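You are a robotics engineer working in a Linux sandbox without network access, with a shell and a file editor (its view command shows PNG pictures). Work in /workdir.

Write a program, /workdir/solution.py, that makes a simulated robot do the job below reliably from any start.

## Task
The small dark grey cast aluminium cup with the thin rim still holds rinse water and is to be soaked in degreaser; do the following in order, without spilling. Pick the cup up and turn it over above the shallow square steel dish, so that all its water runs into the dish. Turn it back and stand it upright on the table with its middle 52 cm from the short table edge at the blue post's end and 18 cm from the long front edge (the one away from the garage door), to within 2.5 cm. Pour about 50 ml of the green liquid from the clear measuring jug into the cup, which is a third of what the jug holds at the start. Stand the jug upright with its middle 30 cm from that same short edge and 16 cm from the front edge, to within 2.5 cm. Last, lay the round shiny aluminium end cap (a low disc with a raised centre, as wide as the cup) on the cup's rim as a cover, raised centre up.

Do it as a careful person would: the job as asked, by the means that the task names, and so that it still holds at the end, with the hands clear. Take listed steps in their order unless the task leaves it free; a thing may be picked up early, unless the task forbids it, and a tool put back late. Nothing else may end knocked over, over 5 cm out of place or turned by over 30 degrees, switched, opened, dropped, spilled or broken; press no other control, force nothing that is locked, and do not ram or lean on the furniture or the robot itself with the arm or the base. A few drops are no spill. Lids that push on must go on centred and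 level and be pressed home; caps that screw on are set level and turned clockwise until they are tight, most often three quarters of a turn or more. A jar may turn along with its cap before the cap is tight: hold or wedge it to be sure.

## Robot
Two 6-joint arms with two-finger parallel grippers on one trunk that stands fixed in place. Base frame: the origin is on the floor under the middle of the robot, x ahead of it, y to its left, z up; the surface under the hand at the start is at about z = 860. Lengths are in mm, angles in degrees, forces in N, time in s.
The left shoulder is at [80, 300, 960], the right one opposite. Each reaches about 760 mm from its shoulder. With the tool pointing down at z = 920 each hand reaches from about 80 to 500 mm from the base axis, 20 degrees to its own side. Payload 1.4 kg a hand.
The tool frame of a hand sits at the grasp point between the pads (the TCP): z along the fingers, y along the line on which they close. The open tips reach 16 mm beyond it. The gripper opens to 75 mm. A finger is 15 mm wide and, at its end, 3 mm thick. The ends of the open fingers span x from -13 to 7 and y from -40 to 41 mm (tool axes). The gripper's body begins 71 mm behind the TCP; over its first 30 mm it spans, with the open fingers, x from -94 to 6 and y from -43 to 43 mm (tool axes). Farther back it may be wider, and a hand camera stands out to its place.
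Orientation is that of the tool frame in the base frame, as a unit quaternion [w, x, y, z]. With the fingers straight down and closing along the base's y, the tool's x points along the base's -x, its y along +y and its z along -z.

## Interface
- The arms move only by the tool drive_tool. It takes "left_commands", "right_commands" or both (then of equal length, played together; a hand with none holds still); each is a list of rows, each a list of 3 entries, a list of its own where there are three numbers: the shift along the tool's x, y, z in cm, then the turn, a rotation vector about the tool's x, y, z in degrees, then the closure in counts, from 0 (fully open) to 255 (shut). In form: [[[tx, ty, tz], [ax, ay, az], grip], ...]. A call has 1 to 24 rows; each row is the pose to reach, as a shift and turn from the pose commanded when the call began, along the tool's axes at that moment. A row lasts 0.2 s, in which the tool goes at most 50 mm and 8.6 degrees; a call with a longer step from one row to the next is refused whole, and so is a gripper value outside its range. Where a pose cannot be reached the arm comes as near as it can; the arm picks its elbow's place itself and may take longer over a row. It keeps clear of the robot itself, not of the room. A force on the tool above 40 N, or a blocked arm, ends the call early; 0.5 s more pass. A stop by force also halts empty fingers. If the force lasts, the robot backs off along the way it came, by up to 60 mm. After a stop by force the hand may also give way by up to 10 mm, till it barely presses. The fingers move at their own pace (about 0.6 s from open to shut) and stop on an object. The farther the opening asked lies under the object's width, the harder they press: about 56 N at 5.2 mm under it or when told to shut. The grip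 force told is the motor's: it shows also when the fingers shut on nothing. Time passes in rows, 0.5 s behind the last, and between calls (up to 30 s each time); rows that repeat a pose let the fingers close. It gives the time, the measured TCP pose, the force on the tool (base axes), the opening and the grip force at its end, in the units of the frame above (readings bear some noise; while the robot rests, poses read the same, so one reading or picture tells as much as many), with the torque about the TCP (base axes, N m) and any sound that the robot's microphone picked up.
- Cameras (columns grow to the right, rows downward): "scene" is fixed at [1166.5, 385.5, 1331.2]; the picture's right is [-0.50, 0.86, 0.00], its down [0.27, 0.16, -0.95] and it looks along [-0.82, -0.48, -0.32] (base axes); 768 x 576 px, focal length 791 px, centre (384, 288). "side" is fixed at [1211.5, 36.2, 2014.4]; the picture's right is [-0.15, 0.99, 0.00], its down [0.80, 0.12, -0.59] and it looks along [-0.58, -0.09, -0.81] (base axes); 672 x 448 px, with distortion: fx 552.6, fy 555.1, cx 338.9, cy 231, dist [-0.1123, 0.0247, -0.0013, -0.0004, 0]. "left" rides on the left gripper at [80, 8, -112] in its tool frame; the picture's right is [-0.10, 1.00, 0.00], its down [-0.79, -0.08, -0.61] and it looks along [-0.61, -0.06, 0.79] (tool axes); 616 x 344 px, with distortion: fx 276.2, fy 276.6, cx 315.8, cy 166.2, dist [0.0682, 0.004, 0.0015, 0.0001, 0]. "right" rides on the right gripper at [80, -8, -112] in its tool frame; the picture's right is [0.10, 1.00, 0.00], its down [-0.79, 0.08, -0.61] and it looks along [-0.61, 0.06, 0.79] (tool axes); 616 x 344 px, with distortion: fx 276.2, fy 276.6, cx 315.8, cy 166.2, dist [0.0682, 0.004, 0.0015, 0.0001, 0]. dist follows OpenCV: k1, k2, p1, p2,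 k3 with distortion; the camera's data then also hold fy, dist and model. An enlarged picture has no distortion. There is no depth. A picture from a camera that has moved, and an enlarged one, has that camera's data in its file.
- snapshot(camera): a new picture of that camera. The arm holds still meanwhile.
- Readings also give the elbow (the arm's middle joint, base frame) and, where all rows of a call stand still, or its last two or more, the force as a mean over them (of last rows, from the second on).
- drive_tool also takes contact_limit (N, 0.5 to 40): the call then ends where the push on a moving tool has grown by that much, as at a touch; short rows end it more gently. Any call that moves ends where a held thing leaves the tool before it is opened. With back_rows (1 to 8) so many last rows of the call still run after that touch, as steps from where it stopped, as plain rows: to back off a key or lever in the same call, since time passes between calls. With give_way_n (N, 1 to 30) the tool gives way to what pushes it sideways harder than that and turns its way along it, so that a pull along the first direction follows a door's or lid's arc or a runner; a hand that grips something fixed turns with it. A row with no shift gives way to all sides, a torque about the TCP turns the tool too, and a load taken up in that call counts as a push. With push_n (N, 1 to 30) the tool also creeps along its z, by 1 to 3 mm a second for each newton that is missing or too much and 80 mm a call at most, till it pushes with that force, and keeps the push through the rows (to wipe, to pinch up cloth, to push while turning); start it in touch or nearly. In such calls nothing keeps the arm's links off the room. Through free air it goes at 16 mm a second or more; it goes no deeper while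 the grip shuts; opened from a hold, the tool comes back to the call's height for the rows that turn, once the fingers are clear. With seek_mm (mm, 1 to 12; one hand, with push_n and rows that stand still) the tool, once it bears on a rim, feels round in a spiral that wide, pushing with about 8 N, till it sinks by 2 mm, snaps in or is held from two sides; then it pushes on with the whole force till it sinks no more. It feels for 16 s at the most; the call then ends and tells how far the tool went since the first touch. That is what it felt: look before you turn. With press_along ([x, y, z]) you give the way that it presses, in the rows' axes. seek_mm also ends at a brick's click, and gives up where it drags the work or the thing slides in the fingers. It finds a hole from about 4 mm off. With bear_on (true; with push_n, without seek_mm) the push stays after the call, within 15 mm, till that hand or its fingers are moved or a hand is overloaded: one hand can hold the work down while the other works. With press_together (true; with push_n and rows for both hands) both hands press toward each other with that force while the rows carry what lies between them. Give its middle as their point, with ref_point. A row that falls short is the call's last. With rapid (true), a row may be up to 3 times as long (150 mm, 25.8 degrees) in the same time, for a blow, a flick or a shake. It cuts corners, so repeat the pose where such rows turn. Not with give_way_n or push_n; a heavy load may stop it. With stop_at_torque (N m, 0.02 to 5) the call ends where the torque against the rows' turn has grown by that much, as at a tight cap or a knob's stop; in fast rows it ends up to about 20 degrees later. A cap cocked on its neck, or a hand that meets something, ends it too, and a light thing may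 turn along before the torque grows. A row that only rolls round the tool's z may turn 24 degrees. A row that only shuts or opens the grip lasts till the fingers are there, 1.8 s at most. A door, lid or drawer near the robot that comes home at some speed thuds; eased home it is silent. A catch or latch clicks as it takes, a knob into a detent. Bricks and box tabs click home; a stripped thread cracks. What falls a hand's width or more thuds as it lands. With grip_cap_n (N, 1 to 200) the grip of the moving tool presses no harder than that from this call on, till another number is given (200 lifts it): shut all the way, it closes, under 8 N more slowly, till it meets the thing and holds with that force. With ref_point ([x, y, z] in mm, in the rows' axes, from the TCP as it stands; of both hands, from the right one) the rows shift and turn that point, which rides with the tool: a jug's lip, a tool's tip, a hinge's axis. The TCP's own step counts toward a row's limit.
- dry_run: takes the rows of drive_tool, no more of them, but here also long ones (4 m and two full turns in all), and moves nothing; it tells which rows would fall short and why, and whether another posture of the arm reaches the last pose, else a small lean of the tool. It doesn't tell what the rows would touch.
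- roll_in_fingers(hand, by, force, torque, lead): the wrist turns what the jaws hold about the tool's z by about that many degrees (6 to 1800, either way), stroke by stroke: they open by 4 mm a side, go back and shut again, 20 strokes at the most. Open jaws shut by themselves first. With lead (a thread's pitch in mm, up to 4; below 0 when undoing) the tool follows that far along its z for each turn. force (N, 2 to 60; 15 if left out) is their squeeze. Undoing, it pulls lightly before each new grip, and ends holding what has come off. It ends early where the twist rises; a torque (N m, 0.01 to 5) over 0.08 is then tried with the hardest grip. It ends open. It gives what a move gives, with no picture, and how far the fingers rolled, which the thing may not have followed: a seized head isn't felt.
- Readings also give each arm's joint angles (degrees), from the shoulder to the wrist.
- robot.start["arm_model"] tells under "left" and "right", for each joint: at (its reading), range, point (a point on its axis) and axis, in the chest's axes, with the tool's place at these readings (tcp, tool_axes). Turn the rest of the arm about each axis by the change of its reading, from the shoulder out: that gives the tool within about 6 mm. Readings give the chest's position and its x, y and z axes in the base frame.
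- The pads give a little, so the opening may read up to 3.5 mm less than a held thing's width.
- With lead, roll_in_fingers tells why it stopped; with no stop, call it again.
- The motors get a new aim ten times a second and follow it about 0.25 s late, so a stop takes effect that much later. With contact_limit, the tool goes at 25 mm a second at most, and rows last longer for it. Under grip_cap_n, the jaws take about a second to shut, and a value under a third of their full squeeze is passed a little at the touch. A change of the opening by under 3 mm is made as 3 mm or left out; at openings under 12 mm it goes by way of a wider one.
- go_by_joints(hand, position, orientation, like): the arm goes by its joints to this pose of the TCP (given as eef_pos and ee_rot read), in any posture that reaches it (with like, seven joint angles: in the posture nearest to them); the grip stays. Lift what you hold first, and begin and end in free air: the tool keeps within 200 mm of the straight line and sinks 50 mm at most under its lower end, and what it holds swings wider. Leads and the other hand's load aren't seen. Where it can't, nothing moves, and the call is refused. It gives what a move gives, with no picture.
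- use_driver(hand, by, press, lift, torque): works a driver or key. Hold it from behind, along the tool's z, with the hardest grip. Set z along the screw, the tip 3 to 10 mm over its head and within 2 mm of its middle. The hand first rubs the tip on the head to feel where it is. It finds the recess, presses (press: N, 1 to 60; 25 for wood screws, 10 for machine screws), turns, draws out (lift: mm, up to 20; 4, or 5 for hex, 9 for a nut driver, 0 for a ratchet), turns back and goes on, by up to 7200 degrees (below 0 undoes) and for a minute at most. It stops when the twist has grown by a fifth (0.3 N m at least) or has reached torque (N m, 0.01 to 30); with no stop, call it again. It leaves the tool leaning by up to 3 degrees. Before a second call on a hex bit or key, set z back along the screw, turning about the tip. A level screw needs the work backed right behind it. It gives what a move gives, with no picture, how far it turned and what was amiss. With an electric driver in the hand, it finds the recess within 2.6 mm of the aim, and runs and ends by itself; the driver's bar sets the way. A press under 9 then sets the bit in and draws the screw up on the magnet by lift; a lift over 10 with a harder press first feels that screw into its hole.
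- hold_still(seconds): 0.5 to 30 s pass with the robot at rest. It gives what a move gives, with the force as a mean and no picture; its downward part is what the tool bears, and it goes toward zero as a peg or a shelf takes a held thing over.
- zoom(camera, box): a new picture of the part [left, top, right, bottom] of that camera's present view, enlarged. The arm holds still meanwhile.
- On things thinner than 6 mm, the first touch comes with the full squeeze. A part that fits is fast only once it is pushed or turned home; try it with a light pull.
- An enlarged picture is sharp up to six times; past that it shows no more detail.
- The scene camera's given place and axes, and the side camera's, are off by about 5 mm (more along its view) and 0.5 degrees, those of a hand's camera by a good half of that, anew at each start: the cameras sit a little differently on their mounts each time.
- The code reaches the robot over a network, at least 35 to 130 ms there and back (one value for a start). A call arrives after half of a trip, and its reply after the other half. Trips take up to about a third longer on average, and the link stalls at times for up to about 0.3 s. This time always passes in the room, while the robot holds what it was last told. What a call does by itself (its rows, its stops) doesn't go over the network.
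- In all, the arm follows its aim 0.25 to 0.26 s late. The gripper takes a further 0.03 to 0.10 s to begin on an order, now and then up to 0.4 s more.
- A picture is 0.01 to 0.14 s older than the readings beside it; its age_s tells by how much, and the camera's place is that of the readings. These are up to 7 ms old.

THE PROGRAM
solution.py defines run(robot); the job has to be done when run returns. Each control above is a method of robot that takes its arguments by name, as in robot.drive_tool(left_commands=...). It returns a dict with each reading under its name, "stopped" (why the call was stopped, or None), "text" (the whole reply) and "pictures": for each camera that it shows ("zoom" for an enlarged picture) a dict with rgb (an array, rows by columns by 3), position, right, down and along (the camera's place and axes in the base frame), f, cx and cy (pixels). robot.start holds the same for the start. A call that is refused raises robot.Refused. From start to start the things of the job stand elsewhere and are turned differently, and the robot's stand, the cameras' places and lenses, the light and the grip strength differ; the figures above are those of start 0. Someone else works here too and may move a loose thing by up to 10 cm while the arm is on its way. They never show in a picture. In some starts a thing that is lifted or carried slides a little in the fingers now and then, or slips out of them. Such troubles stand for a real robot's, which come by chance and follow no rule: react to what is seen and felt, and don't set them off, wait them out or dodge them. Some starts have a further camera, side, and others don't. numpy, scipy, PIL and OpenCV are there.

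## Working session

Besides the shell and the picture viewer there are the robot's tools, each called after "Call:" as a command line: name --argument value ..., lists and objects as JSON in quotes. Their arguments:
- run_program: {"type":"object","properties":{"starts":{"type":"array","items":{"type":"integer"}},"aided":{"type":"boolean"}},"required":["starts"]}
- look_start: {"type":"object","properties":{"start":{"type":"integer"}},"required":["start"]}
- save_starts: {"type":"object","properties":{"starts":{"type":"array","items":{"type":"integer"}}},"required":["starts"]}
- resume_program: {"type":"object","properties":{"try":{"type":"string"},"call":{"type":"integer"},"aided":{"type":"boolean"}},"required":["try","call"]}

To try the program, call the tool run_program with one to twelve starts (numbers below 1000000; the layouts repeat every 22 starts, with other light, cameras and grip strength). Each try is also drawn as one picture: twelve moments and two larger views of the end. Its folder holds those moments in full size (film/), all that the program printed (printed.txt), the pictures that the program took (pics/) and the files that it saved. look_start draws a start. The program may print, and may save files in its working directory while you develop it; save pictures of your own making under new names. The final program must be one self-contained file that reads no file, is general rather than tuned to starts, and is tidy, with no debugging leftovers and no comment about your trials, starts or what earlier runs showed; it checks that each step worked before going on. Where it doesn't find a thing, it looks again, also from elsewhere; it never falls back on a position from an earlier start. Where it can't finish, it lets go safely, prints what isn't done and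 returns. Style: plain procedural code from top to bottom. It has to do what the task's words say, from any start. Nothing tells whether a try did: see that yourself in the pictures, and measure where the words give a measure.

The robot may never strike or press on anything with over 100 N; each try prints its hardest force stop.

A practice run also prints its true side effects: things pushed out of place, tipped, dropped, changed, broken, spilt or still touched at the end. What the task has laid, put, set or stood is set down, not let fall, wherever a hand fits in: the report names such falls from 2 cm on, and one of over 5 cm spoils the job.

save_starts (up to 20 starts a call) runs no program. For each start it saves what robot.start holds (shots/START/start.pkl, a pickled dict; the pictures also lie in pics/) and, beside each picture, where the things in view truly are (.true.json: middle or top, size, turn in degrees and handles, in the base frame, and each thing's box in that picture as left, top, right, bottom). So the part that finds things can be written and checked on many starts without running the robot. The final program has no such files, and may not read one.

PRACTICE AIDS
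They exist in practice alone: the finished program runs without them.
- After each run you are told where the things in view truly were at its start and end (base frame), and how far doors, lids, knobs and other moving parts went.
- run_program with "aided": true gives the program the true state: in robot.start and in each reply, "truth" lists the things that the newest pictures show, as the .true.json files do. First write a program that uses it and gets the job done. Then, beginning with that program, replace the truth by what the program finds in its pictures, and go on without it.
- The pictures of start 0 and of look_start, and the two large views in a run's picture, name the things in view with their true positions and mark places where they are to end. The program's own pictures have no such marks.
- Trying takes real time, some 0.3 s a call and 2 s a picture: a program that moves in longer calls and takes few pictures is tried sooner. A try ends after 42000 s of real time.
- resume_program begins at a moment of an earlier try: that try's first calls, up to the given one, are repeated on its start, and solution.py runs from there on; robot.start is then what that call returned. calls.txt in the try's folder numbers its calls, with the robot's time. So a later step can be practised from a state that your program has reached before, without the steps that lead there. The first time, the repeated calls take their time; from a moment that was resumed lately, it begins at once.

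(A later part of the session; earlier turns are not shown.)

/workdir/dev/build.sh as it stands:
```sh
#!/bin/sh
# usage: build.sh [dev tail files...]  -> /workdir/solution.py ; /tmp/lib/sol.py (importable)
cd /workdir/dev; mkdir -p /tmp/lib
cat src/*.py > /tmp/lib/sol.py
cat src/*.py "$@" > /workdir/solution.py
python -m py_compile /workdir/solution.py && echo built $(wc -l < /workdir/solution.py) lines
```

```bash
cd /workdir; cat runs/045_start169/calls.txt | cut -c1-200 | sed -n 1,30p; wc -l runs/045_start169/calls.txt; ls runs/045_start169/pics/*.png | xargs -n1 basename | tr '\n' ' '; cat dev/pics.py; cat dev/t_dose2.py
```

```text
1 2.2 s drive_tool
2 4.5 s drive_tool
3 6.2 s drive_tool
4 6.3 s snapshot
5 8.5 s drive_tool
6 8.7 s snapshot
7 11.5 s drive_tool
8 11.7 s snapshot
9 13.7 s drive_tool
10 13.8 s snapshot
11 16.8 s drive_tool
12 17.0 s snapshot
13 19.2 s drive_tool
14 19.3 s snapshot
15 21.2 s drive_tool
16 21.3 s snapshot
17 23.0 s drive_tool
18 23.1 s snapshot
19 28.0 s drive_tool
20 28.1 s snapshot
21 28.3 s zoom
22 32.0 s drive_tool
23 36.9 s drive_tool
24 37.0 s snapshot
25 37.2 s zoom
26 42.4 s drive_tool
27 42.5 s snapshot
28 42.7 s zoom
29 47.7 s drive_tool
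30 47.8 s snapshot
404 runs/045_start169/calls.txt
000_left.png 000_right.png 000_scene.png 000_side.png 005_left.png 007_left.png 010_left.png 012_left.png 015_right.png 017_right.png 019_right.png 022_right.png 024_left.png 026_zoom.png 030_right.png 031_zoom.png 034_right.png 035_zoom.png 038_right.png 039_zoom.png 044_right.png 045_zoom.png 048_right.png 049_zoom.png 053_right.png 054_zoom.png 056_right.png 057_zoom.png 064_right.png 065_zoom.png 072_left.png 073_zoom.png 074_right.png 075_zoom.png 083_right.png 084_zoom.png 098_right.png 099_zoom.png 103_right.png 104_zoom.png 114_right.png 115_zoom.png 118_right.png 119_zoom.png 122_right.png 123_zoom.png 125_right.png 126_zoom.png 128_left.png 129_zoom.png 138_left.png 139_zoom.png 141_left.png 142_zoom.png 156_right.png 157_zoom.png 169_right.png 170_zoom.png 172_right.png 173_zoom.png 182_right.png 183_zoom.png 191_right.png 192_zoom.png 194_right.png 195_zoom.png 198_right.png 199_zoom.png 212_right.png 213_zoom.png 215_right.png 216_zoom.png 218_right.png 219_zoom.png 226_right.png 227_zoom.png 232_right.png 233_zoom.png 245_left.png 246_zoom.png 249_right.png 250_zoom.png 252_right.png 253_zoom.png 255_right.png 256_zoom.png 259_right.png 260_zoom.png 262_right.png 263_zoom.png 265_right.png 266_zoom.png 268_left.png 269_zoom.png 275_left.png 276_zoom.png 282_left.png 283_zoom.png 294_right.png 295_zoom.png 304_right.png 305_zoom.png 307_right.png 308_zoom.png 317_right.png 318_zoom.png 324_right.png 325_zoom.png 329_right.png 330_zoom.png 334_right.png 336_zoom.png 339_right.png 340_zoom.png 352_right.png 353_zoom.png 357_right.png 358_zoom.png 361_right.png 362_zoom.png 372_left.png 373_zoom.png 376_left.png 377_zoom.png 381_right.png 382_zoom.png 384_right.png 385_zoom.png 387_right.png 388_zoom.png 394_right.png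 395_zoom.png 400_right.png 401_zoom.png 403_right.png 404_zoom.png 408_right.png 409_zoom.png 415_right.png 416_zoom.png 418_right.png 419_zoom.png 420_right.png 421_zoom.png 425_left.png 426_zoom.png 427_right.png 428_zoom.png 430_left.png 431_zoom.png 432_right.png 433_zoom.png 436_left.png 437_zoom.png 438_right.png 439_zoom.png 444_left.png 445_zoom.png 446_right.png 447_zoom.png """pics.py RUN ncols width n... : tile a run's own pictures"""
import sys,glob; sys.path.insert(0,'/workdir/dev')
from off import *
ims=[]
for a in sys.argv[4:]:
    run,_,a=a.rpartition(':')
    for f in sorted(glob.glob(f'/workdir/runs/{run or sys.argv[1]}/pics/{int(a):03d}_*.png')):
        im=cv2.imread(f)[::-1,::-1,::-1].copy(); cv2.putText(im,f'{run} {a}',(4,18),0,0.6,(255,0,0),2); ims.append(im)
tile(ims,int(sys.argv[2]),'/tmp/a.png',int(sys.argv[3]))
from replay import *
run=sys.argv[1]; s=run.split('start')[1]
start=pickle.load(open(f'/workdir/shots/{s}/start.pkl','rb'))
_m=sol.measure_liquid
def m(h):
    r=_m(h); print(s,'MEASURED',r,flush=True); return r
sol.measure_liquid=m
_c=sol.check_seat
def c(h):
    r=_c(h)
    if h=='left':
        seat=arms[h]['load'][1]; f=arms[h]['firm seat']
        print(s,' seat',r,'grip at',inverse(seat)[0],'turn in jug axes',turn_vector(f[1].T@seat[1]),'spout-cup',compose(held_pose(h),(SPOUT,np.eye(3)))[0]-foot_of('cup'),flush=True)
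    return r
sol.check_seat=c
_t=sol.tip_briskly
def t(h,w,tl):
    if h=='left': print(s,'brisk',max(tl),w['direction'],flush=True)
    return _t(h,w,tl)
sol.tip_briskly=t
def steps():
    for f in (survey,empty_cup,lambda:stand('cup'),dose):
        assert attempt(f)
try: REC=replay(run,start,steps,verbose=True)
finally: print(s,progress)
R=[r for r in REC if r['state']['arms']['left']['load']]
pickle.dump(R,open(f'/tmp/rec_{run}.pkl','wb'))
```

View /workdir/runs/045_start169/film.png

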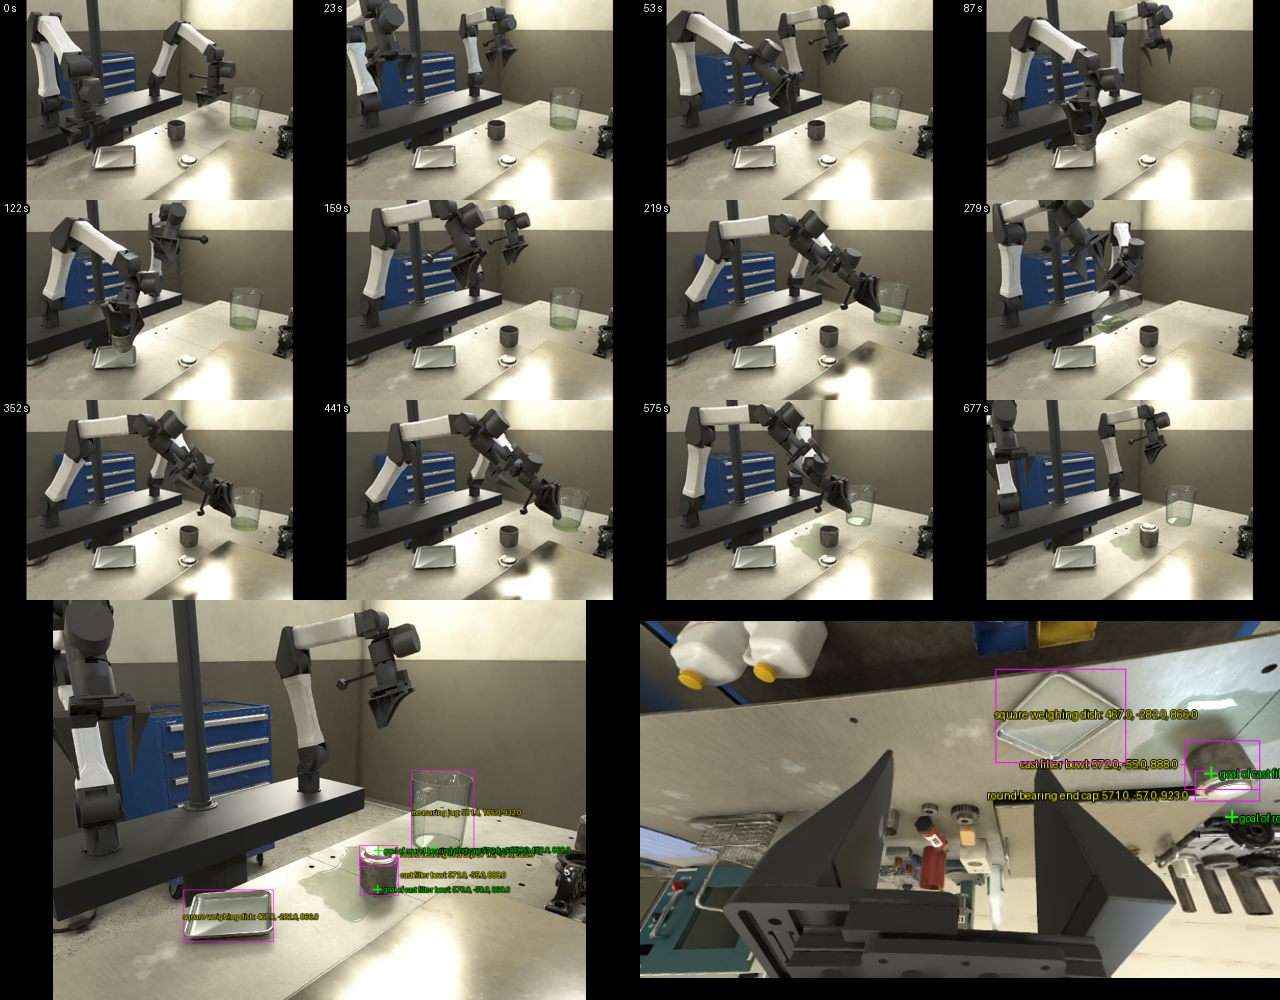

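```bash
cd /workdir/dev; python pics.py 045_start169 5 380 182 191 194 198 212 215 218 226 232 294 304 307 317 324 329 334 339 352 357 361
```

```text
(no output)
```

View /tmp/a.png

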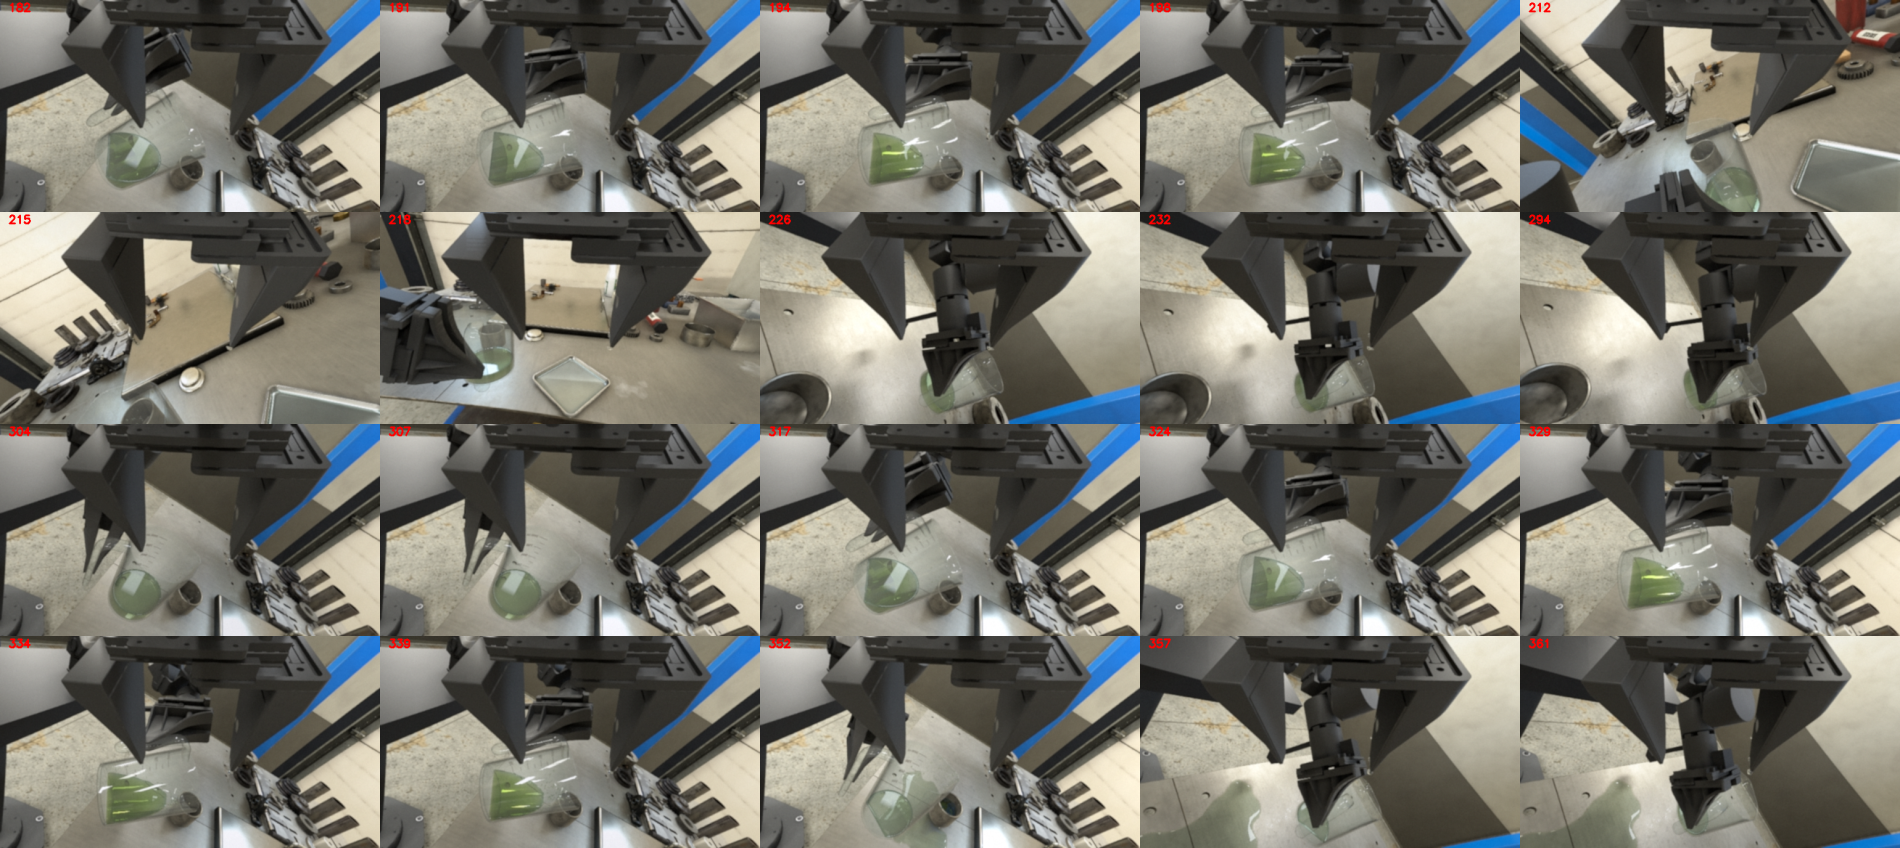

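Call:
save_starts --starts '[160,161,162,163,164,165,166,167,168,169,174,177]'

```text
shots/160: start.pkl, pics/000_scene.true.json, pics/000_right.true.json, pics/000_left.true.json, pics/000_side.true.json
shots/161: start.pkl, pics/000_scene.true.json, pics/000_right.true.json, pics/000_left.true.json, pics/000_side.true.json
shots/162: start.pkl, pics/000_scene.true.json, pics/000_right.true.json, pics/000_left.true.json, pics/000_side.true.json
shots/163: start.pkl, pics/000_scene.true.json, pics/000_right.true.json, pics/000_left.true.json, pics/000_side.true.json
shots/164: start.pkl, pics/000_scene.true.json, pics/000_right.true.json, pics/000_left.true.json, pics/000_side.true.json
shots/165: start.pkl, pics/000_scene.true.json, pics/000_right.true.json, pics/000_left.true.json, pics/000_side.true.json
shots/166: start.pkl, pics/000_scene.true.json, pics/000_right.true.json, pics/000_left.true.json, pics/000_side.true.json
shots/167: start.pkl, pics/000_scene.true.json, pics/000_right.true.json, pics/000_left.true.json, pics/000_side.true.json
shots/168: start.pkl, pics/000_scene.true.json, pics/000_right.true.json, pics/000_left.true.json, pics/000_side.true.json
shots/169: start.pkl, pics/000_scene.true.json, pics/000_right.true.json, pics/000_left.true.json, pics/000_side.true.json
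shots/174: start.pkl, pics/000_scene.true.json, pics/000_right.true.json, pics/000_left.true.json, pics/000_side.true.json
shots/177: start.pkl, pics/000_scene.true.json, pics/000_right.true.json, pics/000_left.true.json, pics/000_side.true.json
```

```bash
cd /workdir/dev; cat replay.py; ./build.sh; time python t_dose2.py 045_start169 2>&1 | tail -120
```

```text
"""replay.py RUN LOGRUN : run the program on a try's recorded pictures, with an ideal arm"""
from off import *
import json,glob,copy
def replay(run,start,steps,verbose=True):
    files=[f for f in sorted(glob.glob(f'/workdir/runs/{run}/pics/*.png')) if '/000_' not in f]
    R=dict(start); REC=[]
    def put(h,pose):
        x,y,z,w=Rotation.from_matrix(pose[1]).as_quat(); R.update({h+'_eef_pos':pose[0],h+'_ee_rot':[w,x,y,z],h+'_elbow':skeleton(h,backward(h,pose)[0])[2]})
    class Rb:
        Refused=KeyError
        def pic(s,camera,kind):
            f=files.pop(0); assert kind in f,(f,kind)
            p=json.load(open(f[:-3]+'json')); p['rgb']=cv2.imread(f)[...,::-1].copy(); p['file']=f.split('/')[-1][:3]
            put(camera,compose(camera_pose(p),inverse(arms[camera]['mount']))); return {'pictures':{kind:p}}
        def snapshot(s,camera): return s.pic(camera,camera)
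        def zoom(s,camera,box): return s.pic(camera,'zoom')
        def hold_still(s,**k): pass
    Rb.start=start; set_up(Rb()); link['readings']=R
    def fsend(h,poses,**o): put(h,(poses[0][-1],poses[1][-1])); arms[h]['commanded']=(poses[0][-1],poses[1][-1])
    def fgrip(h,w): R[h+'_finger_force']=55; R[h+'_opening']=w or ((44 if R[h+'_opening']==54 else 61) if h=='right' else 10)
    sol.send=fsend; sol.set_grip=fgrip; sol.settle=lambda h:None; sol.take_up_slack=lambda *a:None
    def ffit(shot,shape,pose,doubt,*a,**k):
        r=fit(shot,shape,pose,doubt,*a,**k)
        REC.append(dict(shot={a:b for a,b in shot.items() if a!='fields'},shape=shape.__name__,pose=pose,result=r,state=copy.deepcopy(dict(arms=arms,belief=belief,headings=headings,progress=progress,readings={k:v for k,v in R.items() if k!='pictures'}))))
        if verbose and 'jug' in shape.__name__: print(shot['file'],shape.__name__,r[0][0],'heading',round(azimuth_of(r[0][1][:,0]),1),'q %.2f seen %.2f'%r[1:],flush=True)
        return r
    sol.fit=ffit
    try: steps()
    except Trouble as e: print('TROUBLE',e)
    sol.fit=fit
    return REC
if __name__=='__main__':
    start=pickle.load(open(f'/workdir/runs/{sys.argv[2]}/log.pkl','rb'))['start']
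    REC=replay(sys.argv[1],start,lambda:(survey(),empty_cup(),stand('cup'),dose()))
    pickle.dump(REC,open('/tmp/rec.pkl','wb'))
built 1750 lines
026 jug_outline [642.12 206.71 862.89] heading 89.2 q 0.43 seen 0.93
026 jug_outline [642.05 206.76 862.93] heading 89.3 q 0.43 seen 0.93
129 jug_outline [643.39 204.46 861.19] heading 90.4 q 0.45 seen 0.93
129 jug_outline [643.36 204.47 861.21] heading 90.4 q 0.45 seen 0.93
139 jug_outline [643.33 204.55 862.88] heading 89.8 q 0.51 seen 0.69
142 jug_outline [643.18 205.44 860.64] heading 89.3 q 0.48 seen 0.65
156 jug_outline [651.86 213.17 892.78] heading 85.9 q 0.38 seen 0.47
157 jug_outline [653.52 209.43 892.15] heading 82.5 q 0.39 seen 0.45
157 jug_outline [653.15 211.44 892.  ] heading 86.0 q 0.40 seen 0.47
157 jug_outline [653.19 209.16 892.49] heading 90.3 q 0.48 seen 0.51
169  seat True grip at [-98.9    7.54  64.87] turn in jug axes [1.37 1.68 1.13] spout-cup [ 83.7  337.74 174.36]
172 jug_outline [ 471.92 -100.02  871.45] heading 24.4 q 0.41 seen 0.78
173 jug_outline [470.34 -98.29 874.04] heading 21.0 q 0.42 seen 0.75
173 jug_outline [ 471.97 -100.39  871.8 ] heading 25.0 q 0.45 seen 0.78
173 jug_outline [470.01 -97.17 873.55] heading 24.7 q 0.43 seen 0.77
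169  seat True grip at [-99.71   3.57  70.15] turn in jug axes [2.57 1.85 0.61] spout-cup [-36.45 -16.85 157.32]
182 jug_outline [ 431.46 -126.25  916.46] heading 23.5 q 0.31 seen 0.79
183 jug_outline [ 431.47 -126.67  915.51] heading 20.7 q 0.35 seen 0.79
183 jug_outline [ 431.56 -126.28  916.26] heading 23.9 q 0.37 seen 0.79
183 jug_outline [ 431.32 -126.53  915.54] heading 24.1 q 0.37 seen 0.80
169  seat True grip at [-96.07   3.93  66.17] turn in jug axes [ 0.15  1.44 -0.58] spout-cup [-16.03  -8.28 133.2 ]
191 jug_outline [ 421.26 -126.73  918.7 ] heading 33.6 q 0.33 seen 0.82
192 jug_outline [ 421.68 -126.39  918.96] heading 19.6 q 0.36 seen 0.80
192 jug_outline [ 421.21 -125.77  919.01] heading 32.9 q 0.39 seen 0.82
192 jug_outline [ 421.31 -126.15  918.89] heading 25.9 q 0.37 seen 0.80
169  seat True grip at [-95.1    3.96  66.41] turn in jug axes [ 0.57  1.6  -0.14] spout-cup [-10.06  -5.27  96.88]
194 jug_outline [ 423.18 -117.71  917.4 ] heading 32.5 q 0.32 seen 0.81
195 jug_outline [ 417.51 -128.19  922.4 ] heading 19.4 q 0.36 seen 0.74
195 jug_outline [ 425.15 -116.12  915.22] heading 32.7 q 0.33 seen 0.82
195 jug_outline [ 417.57 -128.82  923.  ] heading 30.4 q 0.39 seen 0.77
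169  seat True grip at [-89.98   7.82  68.02] turn in jug axes [0.12 0.55 2.73] spout-cup [-12.98  -1.94  82.45]
198 jug_outline [ 426.77 -113.16  912.  ] heading 33.5 q 0.29 seen 0.78
199 jug_outline [ 417.25 -118.54  911.42] heading 19.2 q 0.27 seen 0.75
199 jug_outline [ 426.71 -112.73  912.25] heading 33.4 q 0.33 seen 0.77
199 jug_outline [ 420.44 -113.14  904.79] heading 29.5 q 0.25 seen 0.77
169  seat False grip at [-89.98   7.82  68.02] turn in jug axes [0.12 0.55 2.73] spout-cup [-11.28  -3.71  71.31]
Trouble: the jug does not sit well in the fingers.
169 {}
Traceback (most recent call last):
  File "/workdir/dev/t_dose2.py", line 24, in <module>
    try: REC=replay(run,start,steps,verbose=True)
             ~~~~~~^^^^^^^^^^^^^^^^^^^^^^^^^^^^^^
  File "/workdir/dev/replay.py", line 28, in replay
    try: steps()
         ~~~~~^^
  File "/workdir/dev/t_dose2.py", line 23, in steps
    assert attempt(f)
           ~~~~~~~^^^
  File "/tmp/lib/sol.py", line 1713, in attempt
    recover()
    ~~~~~~~^^
  File "/tmp/lib/sol.py", line 1700, in recover
    confirm(OTHER[hand], name)
    ~~~~~~~^^^^^^^^^^^^^^^^^^^
  File "/tmp/lib/sol.py", line 1147, in confirm
    search(hand, name)
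    ~~~~~~^^^^^^^^^^^^
  File "/tmp/lib/sol.py", line 1132, in search
    shots = shots or tour(hand, views)
                     ~~~~^^^^^^^^^^^^^
  File "/tmp/lib/sol.py", line 1124, in tour
    shots.append(shoot(hand))
                 ~~~~~^^^^^^
  File "/tmp/lib/sol.py", line 655, in shoot
    picture = link["robot"].snapshot(camera=hand)["pictures"][hand]
              ~~~~~~~~~~~~~~~~~~~~~~^^^^^^^^^^^^^
  File "/workdir/dev/replay.py", line 15, in snapshot
    def snapshot(s,camera): return s.pic(camera,camera)
                                   ~~~~~^^^^^^^^^^^^^^^
  File "/workdir/dev/replay.py", line 12, in pic
    f=files.pop(0); assert kind in f,(f,kind)
                           ^^^^^^^^^
AssertionError: ('/workdir/runs/045_start169/pics/219_zoom.png', 'right')
real	0m43.461s
user	0m43.542s
sys	0m1.231s
```

```bash
cd /workdir/dev; cat src/30_see.py
```

```text
# ---------------------------------------------------------------- pictures

def camera_pose(picture):
    axes = np.array([picture["right"], picture["down"], picture["along"]]).T
    return np.array(picture["position"], float), Rotation.from_matrix(axes).as_matrix()


def eye_pose(shot, errors=None):
    """The camera's true pose when the picture was taken."""
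    errors = errors_of(shot["hand"]) if errors is None else errors
    mount = shifted(arms[shot["hand"]]["mount"], errors[..., 6:9])
    return compose(corrected(shot["hand"], shot["tool"], errors), mount)


def pixels(shot, points):
    """Where points given in the camera's frame show in the picture."""
    depth = np.maximum(points[..., 2], 1)
    x, y = points[..., 0] / depth, points[..., 1] / depth
    if "dist" in shot:
        k1, k2, p1, p2, k3 = shot["dist"]
        r2 = np.minimum(x * x + y * y, 4)
        gain = 1 + r2 * (k1 + r2 * (k2 + r2 * k3))
        x, y = (x * gain + 2 * p1 * x * y + p2 * (r2 + 2 * x * x),
                y * gain + 2 * p2 * x * y + p1 * (r2 + 2 * y * y))
    return np.stack([shot["cx"] + shot["f"] * x, shot["cy"] + shot.get("fy", shot["f"]) * y], -1)


def project(shot, points):
    position, axes = eye_pose(shot)
    return pixels(shot, (points - position) @ axes)


def rays(shot, places):
    """Unit vectors, in the camera's frame, through places in the picture."""
    flat = (places - [shot["cx"], shot["cy"]]) / [shot["f"], shot.get("fy", shot["f"])]
    if "dist" in shot:
        flat = cv2.undistortPoints(flat[:, None], np.eye(3), np.asarray(shot["dist"], float))[:, 0]
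    return unit(np.c_[flat, np.ones(len(flat))])


def sample(image, places):
    """An image's values at many places; zero outside it."""
    flat = np.clip(places - 0.5, -9, 9000).astype(np.float32).reshape(-1, places.shape[-2], 2)
    values = cv2.remap(image, flat[..., 0], flat[..., 1], cv2.INTER_LINEAR)
    return values.reshape(places.shape[:-1] + image.shape[2:])


def past_fingers(picture, hand, width):
    """A mask that is 1 where a hand, opened so wide, does not hide its camera's view."""
    position, axes = shifted(arms[hand]["mount"], errors_of(hand)[6:9])
    profile = [(16, -6, 4), (-15, -27, 9), (-36, -48, 16), (-58, -94, 27), (-72, -94, 27)]
    blocks = [[(x, y, z) for x in (-94, 12) for y in (-50, 50) for z in (-58, -100)]]
    for side in (-1, 1):
        for pair in zip(profile, profile[1:]):
            blocks.append([(x, side * y, z) for z, back, thick in pair
                           for x in (back, 8) for y in (width / 2, width / 2 + thick)])
    mask = np.ones(picture["rgb"].shape[:2], np.float32)
    for block in blocks:
        corners = pixels(picture, (np.array(block, float) - position) @ axes)
        cv2.fillConvexPoly(mask, cv2.convexHull(corners.astype(np.int32)), 0)
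    return mask


def open_view(shot):
    """A mask that is 1 where nothing of the robot hides the view."""
    mask = past_fingers(shot, shot["hand"], shot["opening"])
    position, axes = eye_pose(shot)
    for centre, radius in zip((shot["other arm"][0] - position) @ axes, shot["other arm"][1]):
        if centre[2] > 0.5 * length(centre):
            place = np.clip(pixels(shot, centre), -9000, 9000).astype(int).tolist()
            cv2.circle(mask, place, int(radius * shot["f"] / centre[2]), 0, -1)
    for points in shot.get("screens", ()):
        cv2.fillConvexPoly(mask, cv2.convexHull(project(shot, points).astype(np.int32)), 0)
    size = 2 * int(shot["f"] / 90) + 1
    return cv2.erode(mask, np.ones((size, size), np.uint8))


def shoot(hand, box=None):
    """A new picture from a hand camera, or an enlarged part of one."""
    if box is None:
        picture = link["robot"].snapshot(camera=hand)["pictures"][hand]
    else:
        picture = link["robot"].zoom(camera=hand, box=box)["pictures"]["zoom"]
    tool = compose(camera_pose(picture), inverse(arms[hand]["mount"]))
    other = arm_balls(OTHER[hand], true_pose(OTHER[hand]), opening(OTHER[hand]))
    return {**picture, "hand": hand, "tool": tool, "opening": opening(hand), "other arm": other, "fields": {}}


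def enlarge(shot, points, margin):
    """An enlarged picture of some points, or the picture itself if they are out of view."""
    places, size = project(shot, points), shot["rgb"].shape[1::-1]
    extra = margin * shot["f"] / length(points.mean(0) - eye_pose(shot)[0])
    low, high = np.clip(places.min(0) - extra, 0, size), np.clip(places.max(0) + extra, 0, size)
    if (high - low).min() < 20:
        return shot
    return shoot(shot["hand"], [int(value) for value in (*low, *high)])


def edge_field(shot, blur, masked=True):
    """Per pixel: the doubled direction of the edge times its strength, the strength, the mask."""
    if (blur, masked) not in shot["fields"]:
        image = cv2.GaussianBlur(np.log(shot["rgb"].astype(np.float32) + 30), (0, 0), blur)
        gx, gy = cv2.Sobel(image, -1, 1, 0) * blur / 8, cv2.Sobel(image, -1, 0, 1) * blur / 8
        a, b = (gx * gx - gy * gy).mean(2), 2 * (gx * gy).mean(2)
        power = np.hypot(a, b) + 1e-12
        mask = open_view(shot) if masked else np.ones_like(power)
        strength = mask * np.sqrt(power) / (np.sqrt(power) + 0.012) * power / (power + 9e-6)
        field = np.dstack([strength * a / power, strength * b / power, strength, mask])
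        shot["fields"][blur, masked] = field.astype(np.float32)
    return shot["fields"][blur, masked]


def support(shot, outline, pose, blur, masked=True):
    """How well an outline lies on edges, at poses in the camera's frame; also how much is in view."""
    turned = np.swapaxes(pose[1], -1, -2)
    points = pose[0][..., None, :] + outline[:, :3] @ turned
    places = pixels(shot, points)
    along = unit(pixels(shot, points + outline[:, 3:] @ turned) - places)
    a, b, strength, seen = np.moveaxis(sample(edge_field(shot, blur, masked), places), -1, 0)
    u, v = along[..., 0], along[..., 1]
    agreement = np.maximum(-(a * (u * u - v * v) + 2 * b * u * v) / (strength + 1e-6), 0)
    return (strength * (agreement ** 4 - 0.19) / 0.81).mean(-1), seen.mean(-1)


def maximise(score, doubt, tries, rounds=12):
    """Cross-entropy search round zero. The score is told whether the search is still coarse."""
    random = np.random.default_rng(0)
    centre = best = np.zeros(len(doubt))
    spread = np.diag(np.asarray(doubt, float) ** 2)
    for step in range(rounds):
        samples = random.multivariate_normal(centre, spread, tries, method="eigh", check_valid="ignore")
        samples[0] = best
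        elite = samples[np.argsort(-score(samples, centre, step < rounds // 3))[:max(12, tries // 14)]]
        best, centre = elite[0], elite[:4].mean(0)
        spread = 0.2 * spread + 0.8 * (elite - centre).T @ (elite - centre) / len(elite)
    return best


def fit(shot, shape, pose, doubt, tries=1000, masked=True, pivot=(0, 0, 0)):
    """Fit an outline near a pose, with so much doubt in its shift (base axes) and turn (own axes).

    Gives the pose, the support of the part in view and the share that is in view.
    """
    eye = eye_pose(shot)
    fine = 1.2 if shot["f"] > 400 else 0.8

    def moved(change):
        return shifted(swung(pose, pose[1] @ turn(change[..., 3:]), pivot), change[..., :3])

    def judge(change, centre, blur):
        outline = shape(compose(inverse(moved(centre)), eye)[0])
        total, seen = support(shot, outline, compose(inverse(eye), moved(change)), blur, masked)
        return total / (seen + 0.05) * 1.05, seen

    def score(change, centre, coarse):
        value, seen = judge(change, centre, 2.5 * fine if coarse else fine)
        return value * np.sqrt(seen) - 0.004 * ((change / np.maximum(doubt, 1e-6)) ** 2).sum(-1)

    best = maximise(score, doubt, tries)
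    value, seen = judge(best[None], best, fine)
    return moved(best), value[0], seen[0]


def better(*fits):
    return max(fits, key=lambda result: result[1])


# ---------------------------------------------------------------- outlines
# An outline is a list of points with their tangents, as seen from an eye in the thing's frame.

def curve(points):
    return np.c_[points, unit(np.gradient(points, axis=0))]


def stroke(start, end, count):
    return curve(np.linspace(start, end, count))


def ring(eye, radius, height, count, first=-180, last=180):
    """Part of a level circle; its angles count from the side that faces the eye."""
    angles = azimuth_of(eye) + first + (np.arange(count) + 0.5) * (last - first) / count
    return np.c_[radius * level(angles) + height * Z, level(angles + 90)]


def flanks(eye, low, high, count):
    """The two side lines of a cone between two (radius, height) pairs."""
    radius = low[0] + (high[0] - low[0]) * (eye[2] - low[1]) / (high[1] - low[1])
    half = np.degrees(np.arccos(np.clip(radius / length(eye[:2]), -1, 1)))
    sides = level(azimuth_of(eye) + np.array([half, -half]))
    return np.vstack([stroke(low[0] * s + low[1] * Z, high[0] * s + high[1] * Z, count) for s in sides])


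def wall_outline(eye):
    lean = np.clip(np.arctan2(eye[2] - 5, length(eye[:2])), 0, None)
    heel = (31, 10) if 7 * np.sin(lean) > 10 * np.cos(lean) else (24, 0.3)
    return np.vstack([flanks(eye, (31, 12), (31, 54), 12), ring(eye, *heel, 10, -55, 55)])


def cup_outline(eye):
    if eye[2] < 60:
        return np.vstack([wall_outline(eye), ring(eye, 31, 54.7, 22, -75, 75)])
    return np.vstack([wall_outline(eye), ring(eye, 31, 54.7, 36), ring(eye, 28, 55, 36)])


def rounded_edge(eye, radius, height, bend, count, first, last):
    """The outer contour of a level ring that has that outer radius and a round section."""
    outward = level(azimuth_of(eye) + np.linspace(first, last, count))
    out, up = outward @ eye - (radius - bend), eye[2] - height
    slope = (np.arctan2(up, out) - np.arccos(np.minimum(bend / np.hypot(out, up), 1)))[:, None]
    return curve((radius - bend + bend * np.cos(slope)) * outward + (height + bend * np.sin(slope)) * Z)


def cap_outline(eye):
    return np.vstack([rounded_edge(eye, 31, 4, 3.8, 44, -112, 112),
                      rounded_edge(eye, 22.3, 13.4, 1.8, 26, 85, 275),
                      ring(eye, 23, 8.2, 20, -85, 85), flanks(eye, (22.3, 9.5), (22.3, 12), 3)])


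def dish_outline(eye):
    side = np.vstack([stroke([59, -46, 12], [59, 46, 12], 14),
                      curve([47, 47, 12] + 12 * level(np.array([20.0, 45, 70])))])
    return np.vstack([np.c_[side[:, :3] @ quarter, side[:, 3:] @ quarter]
                      for quarter in about(Z, [0, 90, 180, 270])])


def handle_outline(eye):
    bend = np.radians(np.linspace(15, 90, 6))
    spine = curve(np.vstack([np.linspace([-93.7, 0, 36], [-96.8, 0, 113], 16),
                             np.c_[-76.8 - 20 * np.cos(bend), 0 * bend, 113 + 20 * np.sin(bend)],
                             [[-66, 0, 133]]]))
    normal = np.cross(spine[:, 3:], spine[:, :3] - eye)
    flat = np.cross(spine[:, 3:], Y)
    u, v = 5.6 * (normal * flat).sum(1)[:, None], 11 * normal[:, 1:2]
    side = np.c_[(5.6 * u * flat + 11 * v * Y) / np.hypot(u, v), 0 * flat]
    return np.vstack([spine + side, spine - side])


def plain_jug_outline(eye):
    angles = np.arange(-180.0, 180, 6)
    rim = curve((59.6 + 10.5 * np.exp(-(angles / 20) ** 2))[:, None] * level(angles) + 145 * Z)
    walls = [flanks(eye, (50.9, 5), (57.75, 105), 20), flanks(eye, (48.5, 5), (55.35, 105), 10),
             ring(eye, 50.6, 0.5, 20, -80, 80), ring(eye, 48.6, 3.6, 12, -75, 75)]
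    return JUG_SHRINK * np.vstack(walls + [rim, handle_outline(eye)])


def jug_outline(eye):
    arcs = itertools.cycle([level(SCALE_SIDE + np.array(ends)) for ends in ((-7, 0, 7), (-7, -1))])
    marks = [curve((50.6 + 0.0685 * z) * arc + (z + side) * Z)
             for z, arc in zip(SCALE_MARKS, arcs) for side in (-0.9, 0.9)]
    return np.vstack([JUG_SHRINK * np.vstack(marks), plain_jug_outline(eye)])


def finger_outline(eye):
    lines = [((7, 40.9, 14), (7.1, 45.6, -12), 10), ((-4.4, 37.5, 14), (-31.6, 37.5, -22), 10),
             ((5.5, 37.5, 16), (-3.4, 37.5, 16), 4), ((7, 38.5, 16), (7, 40.5, 16), 3)]
    return np.vstack([stroke(np.multiply(start, [1, side, 1]), np.multiply(end, [1, side, 1]), count)
                      for start, end, count in lines for side in (-1, 1)])


OUTLINES = {"cup": cup_outline, "cap": cap_outline, "dish": dish_outline, "jug": jug_outline}


# ---------------------------------------------------------------- learning the arms' errors

def learn(rows, surprise, noise):
    """Kalman update: rows @ (change of the unknowns) = surprise, with that noise covariance."""
    cov = belief["cov"]
    gain = cov @ rows.T @ np.linalg.inv(rows @ cov @ rows.T + noise)
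    cov = cov - gain @ rows @ cov
    belief.update(mean=belief["mean"] + gain @ surprise, cov=(cov + cov.T) / 2)


def loosen(hand, doubt):
    belief["cov"][SLOTS[hand], SLOTS[hand]] += np.diag(np.asarray(doubt, float) ** 2)


def sensitivity(shot, point):
    """How a point that rides with the camera shifts, and the camera turns, with each unknown."""
    errors = errors_of(shot["hand"])
    eye, nudged = eye_pose(shot), eye_pose(shot, errors + 0.1 * np.eye(12))
    rows = np.zeros((6, len(belief["mean"])))
    rows[:3, SLOTS[shot["hand"]]] = (nudged[0] + nudged[1] @ (eye[1].T @ (point - eye[0])) - point).T
    rows[3:, SLOTS[shot["hand"]]] = turn_vector(nudged[1] @ eye[1].T).T
    return rows[:3] / 0.1, rows[3:] / 0.1


def straight_lines(shot):
    """Per straight edge in view: the normal of its plane of sight, its middle ray, its length."""
    grey = cv2.cvtColor(shot["rgb"], cv2.COLOR_RGB2GRAY)
    found = cv2.createLineSegmentDetector(cv2.LSD_REFINE_STD, 0.8).detect(grey)[0]
    ends = np.zeros((0, 2, 2)) if found is None else found.reshape(-1, 2, 2).astype(float) + 0.5
    sizes = length(ends[:, 1] - ends[:, 0])
    if (sizes > 15).sum() < 4:
        return np.zeros((0, 3)), np.zeros((0, 3)), np.zeros(0)
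    kept = (sizes > 15) & (sample(open_view(shot), ends.mean(1)) > 0.5)
    first, second = rays(shot, ends[:, 0])[kept], rays(shot, ends[:, 1])[kept]
    return unit(np.cross(first, second)), unit(first + second), sizes[kept]


def line_doubt(sizes):
    return np.hypot(np.radians(0.25), 0.5 / sizes * np.sqrt(20 / sizes))


def square_up_roughly(shots):
    """Find the turn of the camera that makes most lines in like views run along the room's axes."""
    steps = np.arange(-14.0, 15)
    swings = np.stack(np.meshgrid(steps, steps, steps), -1).reshape(-1, 3)
    votes = -((swings / 5) ** 2).sum(1)
    for shot in shots:
        normals, _, sizes = straight_lines(shot)
        tool = corrected(shot["hand"], shot["tool"], errors_of(shot["hand"]))[1]
        miss = np.abs(tool @ turn(swings) @ tool.T @ eye_pose(shot)[1] @ normals.T).min(1)
        votes += np.exp(-0.5 * (miss / np.hypot(line_doubt(sizes), 0.012)) ** 2) @ np.sqrt(sizes)
    learn(sensitivity(shots[-1], shots[-1]["tool"][0])[1], tool @ swings[votes.argmax()], 0.4 * np.eye(3))


def square_up(shot):
    """Refine the arm's errors from the lines that run along the room's axes."""
    loosen(shot["hand"], ARM_DRIFT)
    normals, middles, sizes = straight_lines(shot)
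    axes = eye_pose(shot)[1]
    rows = sensitivity(shot, shot["tool"][0])[1]
    prior = np.linalg.inv(rows @ belief["cov"] @ rows.T + 0.1 * np.eye(3))
    swing = np.zeros(3)
    for width in (5, 4, 3, 2, 2, 1.5, 1.5, 1.5):
        turned = (turn(swing) @ axes).T
        nearest = np.eye(3)[np.abs(normals @ turned).argmin(1)]
        miss = (normals @ turned * nearest).sum(1)
        doubt = line_doubt(sizes) * np.sqrt(1 - np.minimum((middles @ turned * nearest).sum(1) ** 2, 0.8))
        weight = 1 / doubt ** 2 / (1 + (miss / (width * doubt)) ** 2) ** 2
        slope = np.radians(np.cross(normals @ turned, nearest))
        evidence = (slope.T * weight) @ slope
        pull = (slope.T * weight) @ (slope @ swing - miss)
        swing = np.linalg.solve(evidence + prior, pull)
    noise = np.linalg.inv(evidence + 1e-3 * np.eye(3))
    learn(rows, noise @ pull, 2 * noise + 0.02 * np.eye(3))


def look(hand):
    shot = shoot(hand)
    square_up(shot)
    return shot


def learn_mount(shots):
    """Find where the camera sits on its mount from where the open fingers show."""
    hand = shots[0]["hand"]
    steady = np.median([shot["rgb"] for shot in shots], axis=0).astype(np.uint8)
    shot = dict(shots[0], rgb=steady, fields={})
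    tool = corrected(hand, shot["tool"], errors_of(hand))
    expected = shifted(tool, tool[1] @ FINGER_BIAS)
    pose, quality, _ = fit(shot, finger_outline, expected, [4, 4, 4, 0, 0, 0], 1500, masked=False)
    if quality > 0.5:
        rows = np.zeros((3, len(belief["mean"])))
        rows[:, SLOTS[hand]] = np.eye(12)[6:9]
        learn(rows, tool[1].T @ (expected[0] - pose[0]), np.eye(3))


def forget(name, foot):
    """Start a thing's place anew: it is about there, but not tied to anything else."""
    slot = SLOTS[name]
    belief["cov"][slot, :] = belief["cov"][:, slot] = 0
    belief["cov"][slot, slot] = 100.0 ** 2 * np.eye(2)
    belief["mean"][slot] = foot[:2]


def learn_place(name, shot, pose):
    """Take in a sighting of a thing that stands on the table."""
    sight = pose[0] - eye_pose(shot)[0]
    noise = (0.3 + 0.004 * length(sight)) ** 2 * np.eye(3) + 0.012 ** 2 * np.outer(sight, sight)
    rows = sensitivity(shot, pose[0])[0]
    rows[:2, SLOTS[name]] = -np.eye(2)
    surprise = foot_of(name) - pose[0]
    moved = surprise @ np.linalg.solve(rows @ belief["cov"] @ rows.T + noise, surprise) > 12
    if moved or name not in headings:
        forget(name, pose[0])
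    learn(rows, foot_of(name) - pose[0], noise)
    headings[name] = azimuth_of(pose[1][:, 0])
```

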